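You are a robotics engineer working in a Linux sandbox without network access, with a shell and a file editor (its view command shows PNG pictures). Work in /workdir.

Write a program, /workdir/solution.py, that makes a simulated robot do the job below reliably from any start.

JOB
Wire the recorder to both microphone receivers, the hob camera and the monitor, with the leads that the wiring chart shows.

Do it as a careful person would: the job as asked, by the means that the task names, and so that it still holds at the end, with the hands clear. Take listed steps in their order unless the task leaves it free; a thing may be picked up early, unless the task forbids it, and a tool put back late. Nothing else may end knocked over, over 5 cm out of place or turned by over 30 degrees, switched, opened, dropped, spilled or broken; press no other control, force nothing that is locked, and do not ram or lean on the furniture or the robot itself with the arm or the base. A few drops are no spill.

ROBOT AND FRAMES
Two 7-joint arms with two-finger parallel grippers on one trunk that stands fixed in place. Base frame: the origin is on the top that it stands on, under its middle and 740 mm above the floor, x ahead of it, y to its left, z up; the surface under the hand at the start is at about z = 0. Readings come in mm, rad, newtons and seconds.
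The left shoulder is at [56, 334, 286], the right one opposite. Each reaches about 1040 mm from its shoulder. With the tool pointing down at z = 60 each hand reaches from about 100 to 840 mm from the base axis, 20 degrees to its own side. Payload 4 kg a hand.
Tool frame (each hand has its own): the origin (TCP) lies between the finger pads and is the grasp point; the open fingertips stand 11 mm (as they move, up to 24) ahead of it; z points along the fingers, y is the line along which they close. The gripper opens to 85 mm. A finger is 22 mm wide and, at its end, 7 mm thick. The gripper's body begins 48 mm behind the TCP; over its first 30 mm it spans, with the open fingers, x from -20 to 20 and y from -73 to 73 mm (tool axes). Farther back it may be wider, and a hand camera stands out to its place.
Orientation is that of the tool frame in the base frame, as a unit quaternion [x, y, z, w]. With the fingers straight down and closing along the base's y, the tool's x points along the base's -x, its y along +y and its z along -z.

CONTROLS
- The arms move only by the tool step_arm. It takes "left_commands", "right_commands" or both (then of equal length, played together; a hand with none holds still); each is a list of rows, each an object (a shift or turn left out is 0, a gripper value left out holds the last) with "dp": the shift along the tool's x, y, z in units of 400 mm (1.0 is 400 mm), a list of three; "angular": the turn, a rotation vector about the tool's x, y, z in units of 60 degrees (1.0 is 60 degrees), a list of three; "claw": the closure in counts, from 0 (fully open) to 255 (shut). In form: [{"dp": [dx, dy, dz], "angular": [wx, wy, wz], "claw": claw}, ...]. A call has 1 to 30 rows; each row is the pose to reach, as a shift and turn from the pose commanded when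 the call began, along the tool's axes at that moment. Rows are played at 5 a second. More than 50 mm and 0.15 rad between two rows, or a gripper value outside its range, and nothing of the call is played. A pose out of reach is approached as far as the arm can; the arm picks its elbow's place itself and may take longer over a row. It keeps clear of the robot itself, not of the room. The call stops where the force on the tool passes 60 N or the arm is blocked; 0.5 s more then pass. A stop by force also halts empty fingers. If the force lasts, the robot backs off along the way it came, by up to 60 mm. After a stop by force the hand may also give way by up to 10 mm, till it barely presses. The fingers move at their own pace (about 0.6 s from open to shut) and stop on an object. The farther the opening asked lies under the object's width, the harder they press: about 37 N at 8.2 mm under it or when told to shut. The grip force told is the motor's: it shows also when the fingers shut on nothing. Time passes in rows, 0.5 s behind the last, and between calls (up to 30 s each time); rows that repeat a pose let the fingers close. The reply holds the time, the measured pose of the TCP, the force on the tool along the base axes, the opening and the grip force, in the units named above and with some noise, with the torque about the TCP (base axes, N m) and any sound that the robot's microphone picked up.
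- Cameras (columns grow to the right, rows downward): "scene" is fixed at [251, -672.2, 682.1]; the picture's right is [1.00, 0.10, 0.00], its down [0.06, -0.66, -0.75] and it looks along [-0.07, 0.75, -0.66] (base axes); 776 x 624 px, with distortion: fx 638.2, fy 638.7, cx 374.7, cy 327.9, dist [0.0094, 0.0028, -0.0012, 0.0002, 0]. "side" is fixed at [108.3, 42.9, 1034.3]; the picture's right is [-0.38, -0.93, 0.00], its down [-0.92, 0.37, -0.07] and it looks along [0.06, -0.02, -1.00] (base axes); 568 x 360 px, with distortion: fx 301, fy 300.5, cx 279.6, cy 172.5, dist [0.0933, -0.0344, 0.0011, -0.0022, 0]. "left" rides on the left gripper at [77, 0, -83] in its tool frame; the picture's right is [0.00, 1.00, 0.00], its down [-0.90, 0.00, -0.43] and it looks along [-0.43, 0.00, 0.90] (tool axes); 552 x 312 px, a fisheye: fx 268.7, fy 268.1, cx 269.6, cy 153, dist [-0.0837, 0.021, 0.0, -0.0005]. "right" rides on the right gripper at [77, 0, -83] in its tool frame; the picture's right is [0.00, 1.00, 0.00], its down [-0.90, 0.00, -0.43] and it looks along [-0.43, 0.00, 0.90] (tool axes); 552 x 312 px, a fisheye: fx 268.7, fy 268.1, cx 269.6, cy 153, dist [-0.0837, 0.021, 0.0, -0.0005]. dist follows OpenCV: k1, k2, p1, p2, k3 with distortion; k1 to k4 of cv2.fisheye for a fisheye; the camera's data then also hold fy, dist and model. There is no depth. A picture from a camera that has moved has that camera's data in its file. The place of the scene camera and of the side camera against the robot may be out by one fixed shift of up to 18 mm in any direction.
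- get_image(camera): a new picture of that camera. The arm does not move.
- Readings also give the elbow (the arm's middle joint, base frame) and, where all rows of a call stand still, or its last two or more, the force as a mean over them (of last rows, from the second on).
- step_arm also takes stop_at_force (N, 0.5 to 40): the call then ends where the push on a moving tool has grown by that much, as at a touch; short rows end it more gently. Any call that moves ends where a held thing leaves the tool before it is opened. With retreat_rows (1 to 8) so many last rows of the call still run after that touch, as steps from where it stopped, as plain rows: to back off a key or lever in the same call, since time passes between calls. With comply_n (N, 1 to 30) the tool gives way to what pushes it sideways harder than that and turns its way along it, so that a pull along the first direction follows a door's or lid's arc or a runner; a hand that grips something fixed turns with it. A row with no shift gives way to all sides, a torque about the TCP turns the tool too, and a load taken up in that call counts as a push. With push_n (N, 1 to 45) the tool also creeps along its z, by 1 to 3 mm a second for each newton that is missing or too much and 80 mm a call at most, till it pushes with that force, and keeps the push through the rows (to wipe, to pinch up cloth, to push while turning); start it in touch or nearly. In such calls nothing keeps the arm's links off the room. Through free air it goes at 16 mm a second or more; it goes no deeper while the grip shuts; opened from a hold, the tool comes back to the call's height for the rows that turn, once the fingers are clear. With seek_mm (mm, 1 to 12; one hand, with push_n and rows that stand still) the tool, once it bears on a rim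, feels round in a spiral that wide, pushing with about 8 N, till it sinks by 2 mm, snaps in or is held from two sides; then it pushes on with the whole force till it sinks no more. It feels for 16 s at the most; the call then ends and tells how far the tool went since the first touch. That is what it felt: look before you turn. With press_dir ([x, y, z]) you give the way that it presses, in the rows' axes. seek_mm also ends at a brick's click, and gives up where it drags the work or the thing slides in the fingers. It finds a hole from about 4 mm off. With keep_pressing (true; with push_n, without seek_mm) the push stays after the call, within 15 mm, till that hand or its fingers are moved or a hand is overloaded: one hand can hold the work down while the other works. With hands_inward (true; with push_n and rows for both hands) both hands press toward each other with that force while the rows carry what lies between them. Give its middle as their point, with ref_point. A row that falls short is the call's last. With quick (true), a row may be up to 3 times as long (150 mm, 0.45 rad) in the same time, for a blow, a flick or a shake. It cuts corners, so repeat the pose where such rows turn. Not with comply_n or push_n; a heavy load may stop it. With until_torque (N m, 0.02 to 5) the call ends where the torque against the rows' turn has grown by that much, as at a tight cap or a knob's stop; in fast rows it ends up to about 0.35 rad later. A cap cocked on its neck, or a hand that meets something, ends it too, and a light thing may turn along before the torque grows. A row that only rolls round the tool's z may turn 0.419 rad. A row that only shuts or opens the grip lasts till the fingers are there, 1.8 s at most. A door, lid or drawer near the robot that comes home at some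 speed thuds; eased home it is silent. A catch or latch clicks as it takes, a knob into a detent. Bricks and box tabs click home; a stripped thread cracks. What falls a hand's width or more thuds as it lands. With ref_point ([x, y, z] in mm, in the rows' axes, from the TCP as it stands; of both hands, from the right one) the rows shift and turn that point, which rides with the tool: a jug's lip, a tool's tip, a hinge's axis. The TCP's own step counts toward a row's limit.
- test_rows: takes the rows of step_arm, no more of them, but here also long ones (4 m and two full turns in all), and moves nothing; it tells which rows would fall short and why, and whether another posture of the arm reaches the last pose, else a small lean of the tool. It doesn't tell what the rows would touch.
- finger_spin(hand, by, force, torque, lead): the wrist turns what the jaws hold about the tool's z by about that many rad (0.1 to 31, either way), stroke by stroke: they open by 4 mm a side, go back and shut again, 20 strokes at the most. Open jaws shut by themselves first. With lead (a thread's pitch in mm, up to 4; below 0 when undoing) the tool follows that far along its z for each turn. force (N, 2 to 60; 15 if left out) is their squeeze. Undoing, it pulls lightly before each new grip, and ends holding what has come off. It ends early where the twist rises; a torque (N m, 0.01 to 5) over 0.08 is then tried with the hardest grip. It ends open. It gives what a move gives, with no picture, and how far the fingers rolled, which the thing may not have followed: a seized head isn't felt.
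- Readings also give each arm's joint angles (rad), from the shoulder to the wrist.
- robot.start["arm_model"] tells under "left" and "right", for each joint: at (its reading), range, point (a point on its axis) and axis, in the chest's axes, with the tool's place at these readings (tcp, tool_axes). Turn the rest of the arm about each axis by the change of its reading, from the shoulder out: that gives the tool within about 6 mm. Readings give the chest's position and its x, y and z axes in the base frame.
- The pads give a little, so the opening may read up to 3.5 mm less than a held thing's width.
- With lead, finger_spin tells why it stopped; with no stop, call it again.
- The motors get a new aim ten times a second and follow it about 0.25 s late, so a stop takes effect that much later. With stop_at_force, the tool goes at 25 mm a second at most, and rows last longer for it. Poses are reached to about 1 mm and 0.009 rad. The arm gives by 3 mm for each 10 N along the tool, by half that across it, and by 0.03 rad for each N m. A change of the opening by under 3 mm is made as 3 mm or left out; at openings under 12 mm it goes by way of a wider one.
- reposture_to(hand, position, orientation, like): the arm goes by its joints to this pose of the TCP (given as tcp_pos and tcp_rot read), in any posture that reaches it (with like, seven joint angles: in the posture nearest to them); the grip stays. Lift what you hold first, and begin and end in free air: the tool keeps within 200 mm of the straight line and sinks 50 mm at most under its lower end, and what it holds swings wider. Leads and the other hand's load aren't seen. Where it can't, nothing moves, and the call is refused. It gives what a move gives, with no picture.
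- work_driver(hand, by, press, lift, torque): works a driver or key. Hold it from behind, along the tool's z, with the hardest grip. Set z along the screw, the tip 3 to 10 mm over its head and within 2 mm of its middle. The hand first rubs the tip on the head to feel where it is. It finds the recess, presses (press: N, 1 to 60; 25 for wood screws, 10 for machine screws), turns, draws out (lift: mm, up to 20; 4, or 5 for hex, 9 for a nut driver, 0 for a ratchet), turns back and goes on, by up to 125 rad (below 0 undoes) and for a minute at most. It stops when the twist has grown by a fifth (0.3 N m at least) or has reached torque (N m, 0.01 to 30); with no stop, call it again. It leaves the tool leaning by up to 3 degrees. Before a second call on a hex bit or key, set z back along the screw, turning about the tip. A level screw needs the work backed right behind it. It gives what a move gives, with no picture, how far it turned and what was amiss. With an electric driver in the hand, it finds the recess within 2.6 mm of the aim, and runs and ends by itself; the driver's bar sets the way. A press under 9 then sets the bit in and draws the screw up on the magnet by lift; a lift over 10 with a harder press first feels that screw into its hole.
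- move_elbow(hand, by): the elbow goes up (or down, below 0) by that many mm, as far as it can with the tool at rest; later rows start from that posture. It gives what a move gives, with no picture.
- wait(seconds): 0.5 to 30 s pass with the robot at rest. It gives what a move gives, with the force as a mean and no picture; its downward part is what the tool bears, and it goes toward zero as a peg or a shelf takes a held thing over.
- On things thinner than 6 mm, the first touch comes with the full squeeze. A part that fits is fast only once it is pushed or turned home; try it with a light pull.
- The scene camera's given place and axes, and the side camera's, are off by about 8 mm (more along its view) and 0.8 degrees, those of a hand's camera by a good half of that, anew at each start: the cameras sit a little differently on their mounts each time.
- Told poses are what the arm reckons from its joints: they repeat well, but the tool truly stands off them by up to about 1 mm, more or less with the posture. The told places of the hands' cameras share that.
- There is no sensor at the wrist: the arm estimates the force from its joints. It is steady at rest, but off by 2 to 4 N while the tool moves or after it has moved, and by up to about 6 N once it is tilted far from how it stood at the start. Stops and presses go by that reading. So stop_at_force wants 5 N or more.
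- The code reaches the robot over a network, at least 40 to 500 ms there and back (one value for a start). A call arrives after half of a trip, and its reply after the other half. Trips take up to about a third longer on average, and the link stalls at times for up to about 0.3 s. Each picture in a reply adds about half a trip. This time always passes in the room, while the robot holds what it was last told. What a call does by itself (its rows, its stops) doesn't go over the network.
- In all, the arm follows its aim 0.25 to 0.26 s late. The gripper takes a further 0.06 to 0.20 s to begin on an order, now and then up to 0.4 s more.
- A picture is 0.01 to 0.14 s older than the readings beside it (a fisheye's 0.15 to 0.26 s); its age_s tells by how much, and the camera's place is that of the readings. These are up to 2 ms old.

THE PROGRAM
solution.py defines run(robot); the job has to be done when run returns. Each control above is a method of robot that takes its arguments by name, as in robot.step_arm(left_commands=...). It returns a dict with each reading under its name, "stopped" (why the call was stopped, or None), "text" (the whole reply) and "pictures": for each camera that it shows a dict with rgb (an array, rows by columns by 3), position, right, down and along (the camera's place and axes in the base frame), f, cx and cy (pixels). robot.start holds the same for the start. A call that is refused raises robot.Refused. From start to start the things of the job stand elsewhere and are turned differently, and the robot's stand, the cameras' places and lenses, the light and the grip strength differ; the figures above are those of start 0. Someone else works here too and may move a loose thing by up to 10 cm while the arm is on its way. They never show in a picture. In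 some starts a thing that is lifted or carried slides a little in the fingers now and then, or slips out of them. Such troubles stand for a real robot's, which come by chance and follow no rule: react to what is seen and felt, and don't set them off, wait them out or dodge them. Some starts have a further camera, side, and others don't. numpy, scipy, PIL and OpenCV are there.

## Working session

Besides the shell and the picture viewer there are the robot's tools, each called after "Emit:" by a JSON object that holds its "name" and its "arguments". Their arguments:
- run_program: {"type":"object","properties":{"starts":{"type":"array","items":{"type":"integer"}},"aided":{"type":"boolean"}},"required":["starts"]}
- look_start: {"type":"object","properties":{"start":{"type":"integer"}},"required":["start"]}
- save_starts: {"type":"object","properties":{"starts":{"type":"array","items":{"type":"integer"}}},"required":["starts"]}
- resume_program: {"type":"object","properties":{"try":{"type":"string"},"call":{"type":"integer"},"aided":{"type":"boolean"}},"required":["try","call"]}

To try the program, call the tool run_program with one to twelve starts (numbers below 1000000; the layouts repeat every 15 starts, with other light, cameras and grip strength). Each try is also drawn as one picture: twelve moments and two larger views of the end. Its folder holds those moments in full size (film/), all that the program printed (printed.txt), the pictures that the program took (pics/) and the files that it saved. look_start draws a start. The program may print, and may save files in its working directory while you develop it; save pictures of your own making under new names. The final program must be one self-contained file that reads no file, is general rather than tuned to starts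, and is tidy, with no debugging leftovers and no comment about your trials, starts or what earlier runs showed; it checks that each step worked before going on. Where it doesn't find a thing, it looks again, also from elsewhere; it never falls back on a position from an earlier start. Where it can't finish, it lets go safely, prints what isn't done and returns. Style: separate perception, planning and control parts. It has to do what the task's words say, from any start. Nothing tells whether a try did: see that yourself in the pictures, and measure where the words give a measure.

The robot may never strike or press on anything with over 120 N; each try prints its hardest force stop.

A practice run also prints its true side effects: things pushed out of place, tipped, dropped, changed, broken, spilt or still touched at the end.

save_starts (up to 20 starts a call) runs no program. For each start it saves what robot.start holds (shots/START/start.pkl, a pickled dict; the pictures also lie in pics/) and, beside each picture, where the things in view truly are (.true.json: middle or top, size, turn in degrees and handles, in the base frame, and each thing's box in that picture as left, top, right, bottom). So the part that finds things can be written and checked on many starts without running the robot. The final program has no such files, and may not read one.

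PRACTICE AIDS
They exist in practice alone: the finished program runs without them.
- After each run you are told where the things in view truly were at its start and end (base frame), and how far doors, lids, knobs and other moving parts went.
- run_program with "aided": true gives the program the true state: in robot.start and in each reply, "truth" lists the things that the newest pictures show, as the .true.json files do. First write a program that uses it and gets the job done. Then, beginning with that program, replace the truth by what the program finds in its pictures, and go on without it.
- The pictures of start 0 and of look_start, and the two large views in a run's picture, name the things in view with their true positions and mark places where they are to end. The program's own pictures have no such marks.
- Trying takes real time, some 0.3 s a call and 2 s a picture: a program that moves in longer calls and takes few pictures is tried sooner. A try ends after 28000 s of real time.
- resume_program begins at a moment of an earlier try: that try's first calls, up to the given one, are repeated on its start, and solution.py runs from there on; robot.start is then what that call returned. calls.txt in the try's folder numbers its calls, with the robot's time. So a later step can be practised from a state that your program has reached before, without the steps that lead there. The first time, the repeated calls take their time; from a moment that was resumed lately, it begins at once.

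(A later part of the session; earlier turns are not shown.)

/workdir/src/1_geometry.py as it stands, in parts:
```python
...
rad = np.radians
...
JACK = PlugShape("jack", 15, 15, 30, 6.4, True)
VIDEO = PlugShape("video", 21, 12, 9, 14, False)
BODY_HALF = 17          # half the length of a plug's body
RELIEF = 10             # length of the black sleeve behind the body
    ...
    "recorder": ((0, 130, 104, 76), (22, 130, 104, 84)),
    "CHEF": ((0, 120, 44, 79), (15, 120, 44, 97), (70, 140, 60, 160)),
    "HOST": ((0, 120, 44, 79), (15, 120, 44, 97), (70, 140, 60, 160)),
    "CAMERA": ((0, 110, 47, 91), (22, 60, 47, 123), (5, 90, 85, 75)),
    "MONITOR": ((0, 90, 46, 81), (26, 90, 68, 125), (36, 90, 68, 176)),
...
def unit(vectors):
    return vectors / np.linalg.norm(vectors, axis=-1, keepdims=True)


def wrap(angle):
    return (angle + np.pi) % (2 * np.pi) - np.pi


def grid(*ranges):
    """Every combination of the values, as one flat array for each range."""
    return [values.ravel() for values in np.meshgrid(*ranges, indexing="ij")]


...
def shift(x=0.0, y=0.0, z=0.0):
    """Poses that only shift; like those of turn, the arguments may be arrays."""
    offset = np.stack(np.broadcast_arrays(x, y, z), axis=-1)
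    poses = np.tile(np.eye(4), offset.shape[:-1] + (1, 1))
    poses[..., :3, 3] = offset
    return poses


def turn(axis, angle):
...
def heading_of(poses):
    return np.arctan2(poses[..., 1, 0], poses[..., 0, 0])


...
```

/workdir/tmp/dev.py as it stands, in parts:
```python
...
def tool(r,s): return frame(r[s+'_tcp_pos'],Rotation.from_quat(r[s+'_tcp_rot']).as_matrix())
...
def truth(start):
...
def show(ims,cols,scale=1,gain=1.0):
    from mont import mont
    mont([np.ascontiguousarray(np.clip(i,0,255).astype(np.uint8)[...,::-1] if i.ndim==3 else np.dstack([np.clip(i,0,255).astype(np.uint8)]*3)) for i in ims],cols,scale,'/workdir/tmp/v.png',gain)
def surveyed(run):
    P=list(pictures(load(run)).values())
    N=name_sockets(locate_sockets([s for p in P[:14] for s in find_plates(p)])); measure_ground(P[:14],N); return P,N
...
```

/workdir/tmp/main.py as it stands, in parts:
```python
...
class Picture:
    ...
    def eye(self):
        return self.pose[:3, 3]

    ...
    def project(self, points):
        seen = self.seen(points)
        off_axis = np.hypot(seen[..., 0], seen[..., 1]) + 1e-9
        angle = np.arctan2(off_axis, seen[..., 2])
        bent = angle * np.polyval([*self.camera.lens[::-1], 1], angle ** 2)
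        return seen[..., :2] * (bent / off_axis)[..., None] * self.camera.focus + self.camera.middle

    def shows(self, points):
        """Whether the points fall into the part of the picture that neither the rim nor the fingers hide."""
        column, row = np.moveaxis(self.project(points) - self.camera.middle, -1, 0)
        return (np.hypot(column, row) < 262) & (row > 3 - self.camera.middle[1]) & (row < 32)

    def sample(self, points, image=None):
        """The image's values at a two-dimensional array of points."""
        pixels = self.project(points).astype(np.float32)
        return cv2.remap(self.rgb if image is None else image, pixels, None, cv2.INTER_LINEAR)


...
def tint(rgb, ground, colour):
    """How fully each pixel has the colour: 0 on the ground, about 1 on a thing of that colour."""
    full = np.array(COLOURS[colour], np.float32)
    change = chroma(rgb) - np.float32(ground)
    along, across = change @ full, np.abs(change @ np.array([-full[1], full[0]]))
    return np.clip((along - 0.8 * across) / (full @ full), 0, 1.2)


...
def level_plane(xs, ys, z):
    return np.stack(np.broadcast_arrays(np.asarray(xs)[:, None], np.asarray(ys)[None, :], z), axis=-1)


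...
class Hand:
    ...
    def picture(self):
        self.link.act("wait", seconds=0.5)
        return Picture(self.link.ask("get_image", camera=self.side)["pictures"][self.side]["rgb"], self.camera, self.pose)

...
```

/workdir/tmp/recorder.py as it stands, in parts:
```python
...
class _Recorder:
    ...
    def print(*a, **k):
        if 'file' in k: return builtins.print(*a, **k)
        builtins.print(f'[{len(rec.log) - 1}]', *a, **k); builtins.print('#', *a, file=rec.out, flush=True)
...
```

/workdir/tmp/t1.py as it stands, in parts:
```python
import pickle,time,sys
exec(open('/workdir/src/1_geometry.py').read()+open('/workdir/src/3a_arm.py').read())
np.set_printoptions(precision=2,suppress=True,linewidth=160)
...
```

View /workdir/tmp/v.png

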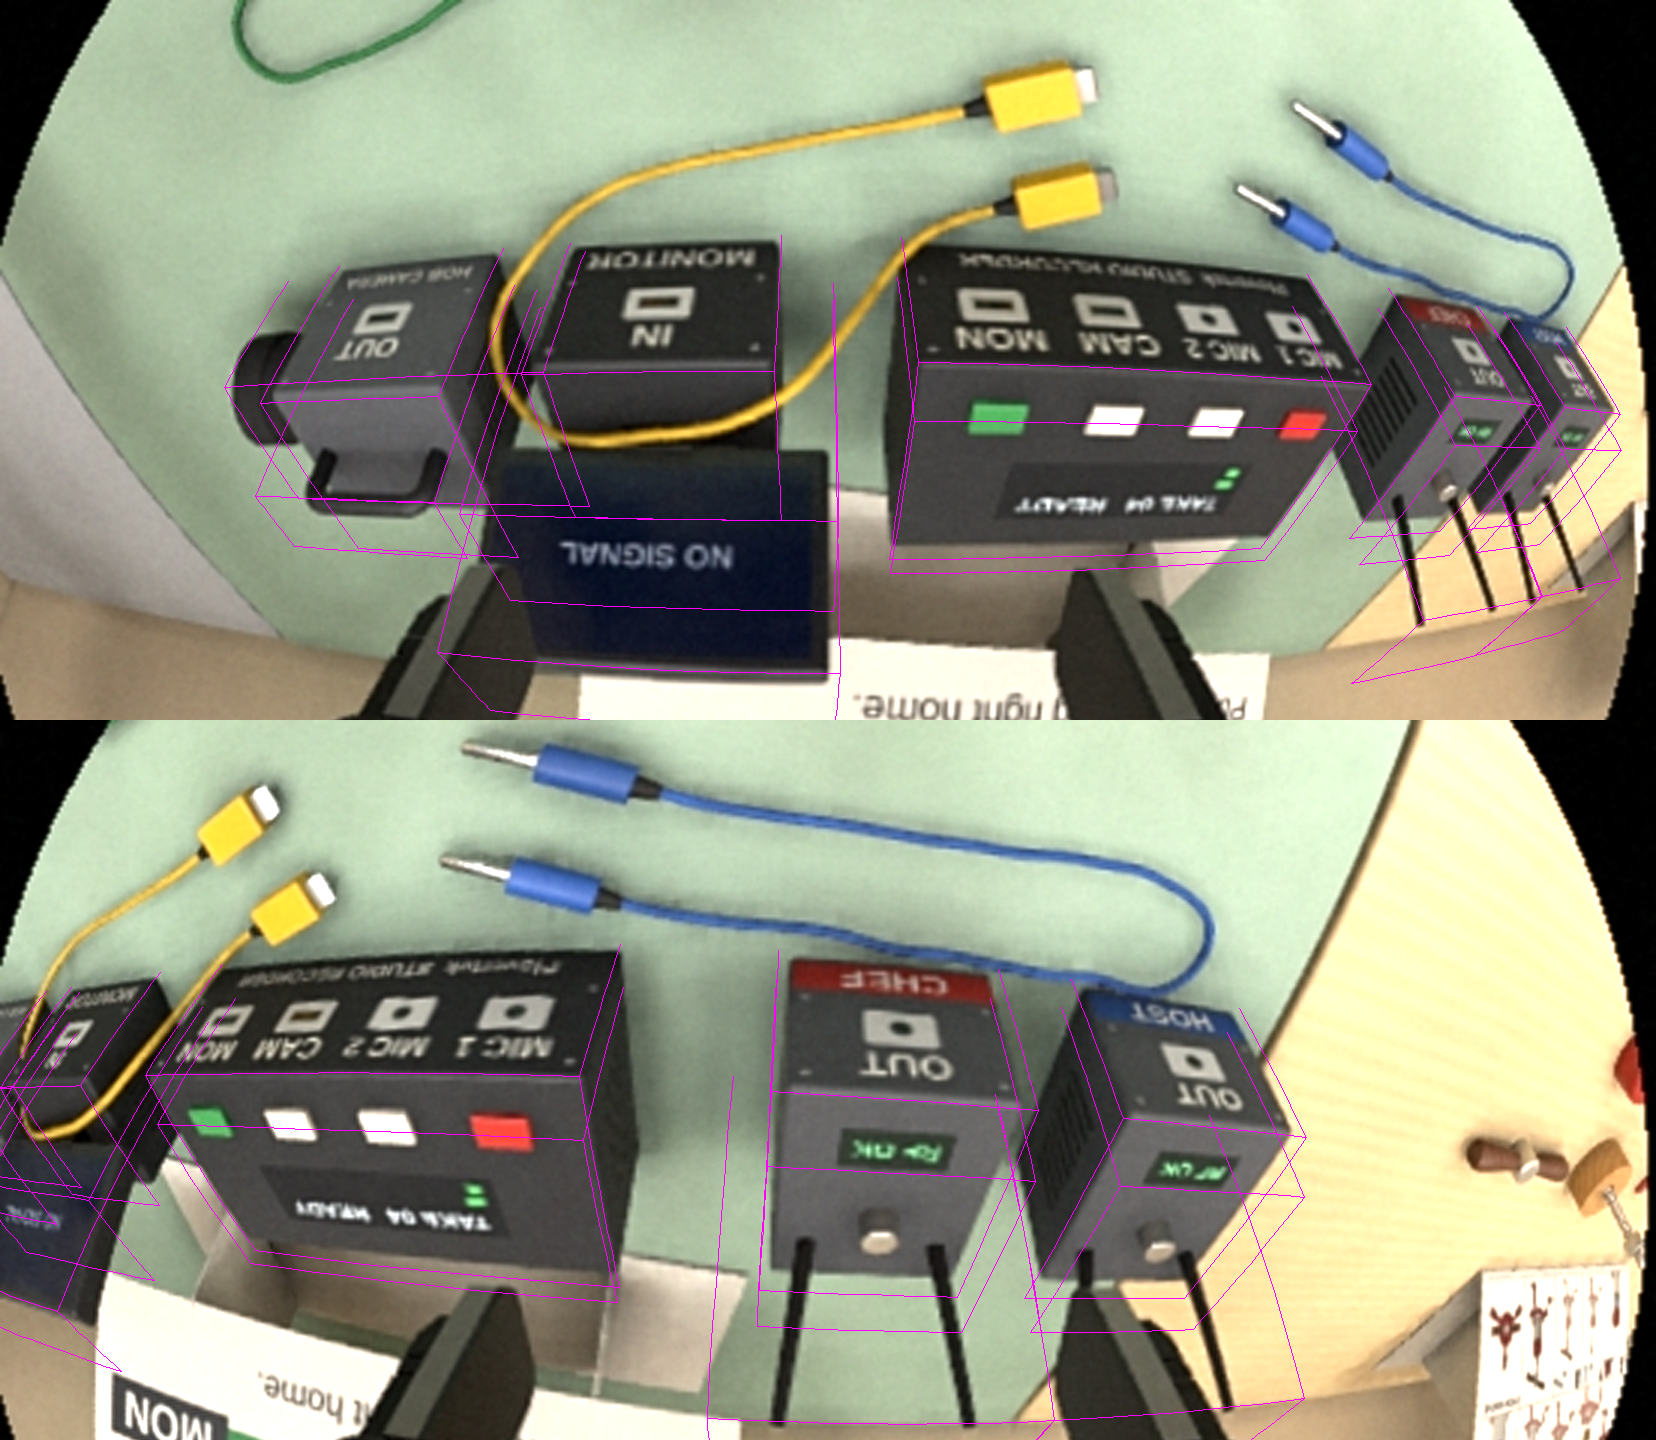

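```bash
cd /workdir
python - <<'E'
s=open('/workdir/src/1_geometry.py').read()
s=s.replace("((0, 120, 44, 79), (15, 120, 44, 97), (70, 140, 60, 160))","((0, 115, 41, 79), (55, 115, 41, 97), (75, 140, 58, 160))")
s=s.replace("((0, 110, 47, 91), (22, 60, 47, 123), (5, 90, 85, 75))","((0, 110, 45, 91), (22, 60, 45, 123), (15, 90, 85, 78))")
open('/workdir/src/1_geometry.py','w').write(s)
E
cat > src/2b_plugs.py <<'E'

# ======================================================================================
# Perception: plugs and cables
# ======================================================================================

@dataclass
class Plug:
    """A plug that lies on the table, with points along its cable from the sleeve on."""
    colour: str
    shape: PlugShape
    pose: np.ndarray
    cable: np.ndarray

    @property
    def place(self):
        return self.pose[:2, 3]


def body_corners(shape):
    if shape.round:
        angles = np.arange(16) * np.pi / 8
        ring = np.column_stack([np.cos(angles), np.sin(angles)])
    else:
        ring = np.column_stack(grid((-1, 1), (-1, 1)))
    return np.array([(x, y * shape.width / 2, z * shape.height / 2) for x in (-BODY_HALF, BODY_HALF) for y, z in ring])


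def depth_in_outline(picture, shape, pose, pixels):
    """How many pixels inside the outline of a plug's body each of the pixels lies."""
    corners = picture.project(place(pose, body_corners(shape)))
    hull = corners[cv2.convexHull(np.float32(corners), returnPoints=False)[:, 0]]
    inward = unit((np.roll(hull, -1, axis=0) - hull) @ np.array([[0, 1], [-1, 0]]))
    return (pixels @ inward.T - (hull * inward).sum(axis=1)).min(axis=1)


def pixels_round(picture, shape, pose, margin):
    """The pixels of a plug's body and of a rim round it, margin mm wide."""
    scale = picture.camera.focus[0] / np.linalg.norm(pose[:3, 3] - picture.eye)
    column, row = np.round(picture.project(pose[:3, 3])).astype(int)
    reach = int(scale * (BODY_HALF + 8 + margin)) + 2
    rows, columns = picture.rgb.shape[:2]
    pixels = np.column_stack(grid(np.arange(max(column - reach, 0), min(column + reach, columns)),
                                  np.arange(max(row - reach, 0), min(row + reach, rows))))
    return pixels[depth_in_outline(picture, shape, pose, pixels) > -margin * scale - 1], scale


def fit_body(picture, strength, shape, pose, moved):
    """Fits a plug's body to an image of its colour; moved(values) is the change of pose for three values.

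    Gives the pose and the share of the colour's contrast that stays unexplained.
    """
    unexplained = np.inf
    for margin in (7, 4):
        pixels, scale = pixels_round(picture, shape, pose, margin)
        if len(pixels) < 40:
            return pose, np.inf
        seen = strength[pixels[:, 1], pixels[:, 0]]
        level = max(np.percentile(seen, 85), 0.5)

        def misfit(values):
            depth = depth_in_outline(picture, shape, pose @ moved(values[:3]), pixels)
            drawn = 0.5 + 0.5 * np.tanh((depth + values[3]) / 1.3)
            return np.r_[drawn - np.minimum(seen / level, 1), 0.02 * values[:3], 2 * (values[3] + 0.3)]

        result = optimize.least_squares(misfit, np.zeros(4), diff_step=None, x_scale=1, max_nfev=15, ftol=1e-3)
        pose = pose @ moved(result.x[:3])
        unexplained = np.sqrt(np.mean(result.fun[:-4] ** 2))
    return pose, unexplained


def on_table(values):
    return shift(values[0], values[1]) @ turn("z", values[2] / BODY_HALF)


def tail_evidence(picture, strength, pose):
    """How much the back of the pose looks like a plug's back: a black sleeve, then coloured cable."""
    sleeve = place(pose, level_plane(-BODY_HALF - np.arange(4, 9), (-1, 0, 1), 1))
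    ground = place(pose, level_plane(np.arange(-20, 21, 5), (-18, 18), -5))
    darkness = 1 - picture.sample(sleeve).mean() / np.percentile(picture.sample(ground).mean(axis=2), 75)
    fan = place(pose @ shift(-BODY_HALF - RELIEF) @ turn("z", rad(np.arange(-40, 41, 8))),
                [(-distance, 0, -1) for distance in range(3, 16, 2)])
    return darkness + picture.sample(fan, strength).mean(axis=1).max()


class TableView:
    """What one picture shows on the table: the loose plugs, and where cables lie."""
    CELL = 1.5

    def __init__(self, picture, shapes, sockets, seated):
        """shapes tells each colour's kind of plug; seated holds the names of the sockets with a plug in them."""
        self.picture = picture
        front = min(socket.pose[0, 3] for socket in sockets.values())
        self.corner = np.array([-40, picture.eye[1] - 520])
        self.xs = np.arange(self.corner[0], front + 40, self.CELL)
        self.ys = np.arange(self.corner[1], self.corner[1] + 1040, self.CELL)
        self.plane = level_plane(self.xs, self.ys, 3)
        self.visible = picture.shows(self.plane) & (self.plane[..., 0] < front - 3)
        self.strength = {colour: tint(picture.rgb, picture.camera.ground, colour) for colour in shapes}
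        for name in seated:
            self._blank(sockets[name].shape, sockets[name].pose @ shift(-BODY_HALF))
        self.plugs = [plug for colour, shape in shapes.items() for plug in self._find_plugs(colour, shape)]
        for plug in self.plugs:
            self._blank(plug.shape, plug.pose)
        self.cables = {colour: picture.sample(self.plane, image) * (self.plane[..., 0] < front)
                       for colour, image in self.strength.items()}
        for plug in self.plugs:
            start = plug.pose @ shift(-BODY_HALF - RELIEF) @ turn("z", np.pi)
            plug.cable = self.trace(plug.colour, start[:2, 3], heading_of(start))

    def _blank(self, shape, pose):
        pixels = pixels_round(self.picture, shape, pose, 2)[0]
        for image in self.strength.values():
            image[pixels[:, 1], pixels[:, 0]] = 0

    def _find_plugs(self, colour, shape):
        strength, height = self.strength[colour], shape.height / 2
        from_above = self.picture.sample(level_plane(self.xs, self.ys, height), strength)
        thick = ndimage.gaussian_filter(ndimage.minimum_filter(ndimage.gaussian_filter(from_above, 0.7), 5), 4)
        peaks = (thick > 0.17) & (thick == ndimage.maximum_filter(thick, 11)) & self.visible
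        fits = []
        for row, column in np.argwhere(peaks)[np.argsort(-thick[peaks])][:8]:
            starts = shift(self.xs[row], self.ys[column], height) @ turn("z", rad(np.arange(0, 180, 60)))
            pose, unexplained = min((fit_body(self.picture, strength, shape, start, on_table) for start in starts),
                                    key=lambda fit: fit[1])
            ways = [pose, pose @ turn("z", np.pi)]
            evidence = [tail_evidence(self.picture, strength, way) for way in ways]
            if unexplained < 0.27 and max(evidence) > 0.6:
                fits.append((unexplained, ways[int(np.argmax(evidence))], evidence))
        plugs = []
        for unexplained, pose, evidence in sorted(fits, key=lambda fit: fit[0]):
            if all(np.linalg.norm(plug.place - pose[:2, 3]) > 13 for plug in plugs):
                plugs.append(Plug(colour, shape, pose, np.zeros((0, 2))))
                plugs[-1].debug = (unexplained, evidence)
        return plugs[:2]

    def value(self, image, points, outside=0.0):
        cells = np.moveaxis((points[..., :2] - self.corner) / self.CELL, -1, 0)
        return ndimage.map_coordinates(image, cells, order=1, cval=outside)

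    def trace(self, colour, point, heading, step=5, length=260):
        """Follows a cable from a point on it, across short gaps, for as long as it is seen."""
        points, unseen = [point], 0
        bends = rad(np.arange(-36, 37, 4))
        while len(points) * step < length and unseen < 3:
            ways = np.column_stack([np.cos(heading + bends), np.sin(heading + bends)])
            seen = self.value(self.cables[colour], points[-1] + ways[:, None] * np.arange(3, 13, 1.5)[:, None]).mean(axis=1)
            best = np.argmax(seen - 0.1 * np.abs(bends))
            unseen = unseen + 1 if seen[best] < 0.15 else 0
            heading += bends[best]
            points.append(points[-1] + step * ways[best])
        return np.array(points[:len(points) - unseen])

E
cat > tmp/t2.py <<'E'
from dev import *
SH=dict(red=JACK,blue=JACK,yellow=VIDEO,green=VIDEO)
ims=[]
for st in [2,4,6,10,12,14]:
    P,N=surveyed(f'013_start{st}'); T=truth(st)
    for p in P:
        if abs(p.tool[2,2])<0.97: continue
        t=time.time(); V=TableView(p,SH,N,[]); o=[]
        for g in V.plugs:
            c=min([x for x in T if x[0]==g.colour],key=lambda x:np.hypot(*(g.place-x[1:3])),default=('',0,0,0))
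            e=np.hypot(*(g.place-c[1:3])); a=np.degrees(wrap(heading_of(g.pose)-c[3]))
            o.append(f"{g.colour[0]}{e:.0f}/{a:.0f}:{g.debug[0]:.2f},{min(g.debug[1]):.1f}<{max(g.debug[1]):.1f}")
        vis=sum(bool(p.shows(np.array([x[1],x[2],6]))) for x in T)
        print(st,p.n,f'{time.time()-t:.1f}s',len(V.plugs),'of',vis,' '.join(o))
        im=np.clip(p.sample(V.plane)*1.4,0,255).astype(np.uint8)
        for g in V.plugs:
            cv2.polylines(im,[np.int32(((g.cable-V.corner)/V.CELL)[:,::-1])],False,(255,0,255),1)
            q=(place(g.pose,[[0,0,0],[30,0,0]])[:,:2]-V.corner)/V.CELL; cv2.line(im,*[tuple(np.int32(a[::-1]).tolist()) for a in q],(0,0,0),1)
        if p.eye[2]>370: ims.append(im)
show(ims,2)
E
cd tmp; python t2.py
```

```text
2 31 0.6s 6 of 8 r3/1:0.04,0.4<1.2 r2/-0:0.07,0.3<1.2 b1/0:0.06,-0.3<1.1 b1/0:0.06,-0.3<1.2 g5/1:0.12,-0.1<0.8 g5/-1:0.13,-0.2<0.7
2 36 0.3s 2 of 2 b1/0:0.07,-0.5<1.3 b1/-0:0.08,-0.7<1.4
2 55 0.6s 8 of 8 r1/-0:0.06,-0.2<1.2 r0/0:0.07,-0.1<1.2 b4/-0:0.12,-0.3<0.9 b3/0:0.13,-0.2<1.0 y2/-1:0.08,-0.7<1.0 y2/-0:0.09,-0.4<1.0 g2/-0:0.07,-0.7<1.2 g2/-0:0.08,-0.5<1.2
2 59 0.5s 6 of 5 r2/-0:0.07,-0.3<1.4 r1/0:0.07,-0.1<1.4 y1/-1:0.08,-0.8<1.2 y1/-0:0.08,-0.9<1.3 g0/-0:0.06,-0.3<1.0 g1/-0:0.07,-0.1<0.9
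4 31 0.6s 8 of 8 r2/-1:0.08,0.3<1.3 r3/-1:0.08,0.1<1.3 b1/0:0.07,-0.2<1.3 b1/0:0.07,-0.3<1.3 y5/-2:0.13,-0.7<0.9 y6/-0:0.14,-0.6<0.8 g6/1:0.15,0.2<1.1 g7/1:0.15,0.2<1.0
4 36 0.4s 4 of 4 r2/-1:0.08,0.3<1.4 b1/-0:0.09,-0.3<1.6 b1/-0:0.09,-0.4<1.5 y4/1:0.13,-0.9<1.1
4 56 0.6s 8 of 8 r1/0:0.06,-0.2<1.3 r2/-0:0.07,-0.1<1.2 b6/1:0.13,0.1<0.9 b5/1:0.13,0.1<0.9 y2/0:0.08,-0.6<0.9 y1/-1:0.09,-0.2<1.0 g1/0:0.09,-0.6<1.1 g2/-0:0.09,-0.7<1.2
4 60 0.4s 4 of 4 r2/-0:0.06,-0.2<1.3 r2/-1:0.06,-0.4<1.4 y1/0:0.06,-0.7<1.2 y1/0:0.06,-0.7<1.1
6 39 0.5s 7 of 8 r0/0:0.06,-0.3<1.3 r0/-0:0.07,-0.2<1.3 b1/0:0.07,-0.3<1.3 b2/0:0.07,-0.4<1.3 y6/-1:0.13,-0.4<0.8 y7/-1:0.13,-0.6<0.8 g7/-3:0.14,-0.3<0.9
6 43 0.5s 5 of 5 r1/0:0.03,-0.2<1.4 r1/-0:0.04,-0.2<1.4 b1/0:0.10,-0.3<1.5 b1/0:0.10,-0.3<1.4 y5/0:0.15,-0.9<0.8
6 65 0.5s 6 of 8 b4/-0:0.13,-0.5<1.1 b5/0:0.14,-0.4<1.1 y2/-0:0.09,-0.4<1.1 y2/-1:0.10,-0.0<1.1 g1/-0:0.08,-0.9<1.3 g2/-1:0.09,-0.7<1.2
6 69 0.5s 5 of 5 b5/-0:0.17,-0.1<1.2 y1/1:0.06,-0.7<1.3 y0/0:0.07,-0.3<1.2 g1/0:0.05,-0.3<1.0 g1/-0:0.08,-0.4<1.0
10 34 0.5s 8 of 8 r1/0:0.06,-0.5<1.3 r1/0:0.07,-0.4<1.3 b2/-1:0.07,-0.4<1.3 b2/-1:0.07,-0.6<1.2 y4/0:0.11,-0.2<0.9 y4/0:0.11,0.1<0.9 g5/1:0.13,-0.1<1.0 g6/1:0.13,-0.4<0.9
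10 39 0.3s 4 of 4 r0/-0:0.07,-0.3<0.8 r0/0:0.07,-0.5<1.5 b1/-0:0.09,-0.4<1.5 b1/0:0.09,-0.5<1.4
10 59 0.5s 8 of 8 r4/1:0.11,0.1<0.8 r4/1:0.11,0.1<0.8 b4/-1:0.12,-0.1<0.9 b5/0:0.13,0.1<0.9 y0/-1:0.06,0.2<0.9 y0/-1:0.07,0.2<0.9 g1/1:0.09,-0.8<1.1 g0/-1:0.09,-0.7<1.1
10 63 0.5s 5 of 6 b3/-1:0.13,-0.0<1.2 y1/-0:0.07,-0.2<1.1 y1/-0:0.07,0.1<1.0 g1/0:0.08,-0.2<0.7 g1/-0:0.08,-0.2<1.0
12 33 0.5s 8 of 8 r4/-0:0.09,0.5<1.3 r4/-0:0.10,0.5<1.3 b1/0:0.08,-0.3<1.2 b1/0:0.08,-0.3<1.3 y6/-1:0.13,-0.1<0.8 y7/-2:0.14,0.0<0.7 g6/1:0.14,-0.2<1.2 g6/-2:0.16,-0.5<1.1
12 38 0.3s 3 of 3 r3/-0:0.09,0.4<1.4 b2/-0:0.11,-0.4<1.5 b1/-0:0.11,-0.3<1.5
12 57 0.6s 8 of 8 r1/-0:0.08,-0.1<1.2 r0/-0:0.09,-0.1<1.2 b5/1:0.13,-0.1<1.1 b5/-0:0.14,-0.2<1.0 y1/1:0.11,-0.4<1.0 y1/-0:0.11,-0.0<1.0 g1/0:0.07,-0.8<1.2 g0/-0:0.07,-1.1<1.2
12 61 0.6s 7 of 6 r1/-0:0.08,-0.2<1.4 r1/-0:0.08,-0.1<1.4 b3/1:0.14,0.1<1.3 y2/-0:0.06,-0.9<1.0 y1/0:0.10,-0.6<0.8 g0/-0:0.06,-0.6<0.7 g1/-0:0.06,-0.2<0.9
14 33 0.5s 8 of 8 r2/-0:0.06,-0.3<1.2 r2/-0:0.06,-0.1<1.3 b3/-0:0.08,-0.2<1.2 b2/-1:0.08,-0.3<1.2 y6/1:0.13,-0.1<0.8 y6/3:0.13,0.2<0.7 g4/-0:0.11,-1.2<1.1 g4/-1:0.12,-1.3<1.1
14 38 0.3s 2 of 2 r1/0:0.06,-0.1<1.5 r1/0:0.07,-0.8<1.4
14 57 0.6s 8 of 8 r3/-0:0.10,-0.2<1.1 r3/-1:0.11,-0.3<1.2 b2/-1:0.09,-0.3<1.2 b2/-0:0.11,-0.3<1.2 y2/-1:0.08,0.1<1.0 y2/-0:0.09,0.3<1.0 g0/0:0.09,-0.1<1.3 g1/-1:0.10,-0.7<1.2
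14 61 0.5s 6 of 4 b1/-1:0.10,-0.3<1.3 b1/-1:0.10,-0.3<1.4 y2/-1:0.06,-0.6<1.0 y1/-0:0.06,-0.0<1.0 g1/0:0.06,-0.9<1.4 g1/-0:0.06,-1.2<1.4
```

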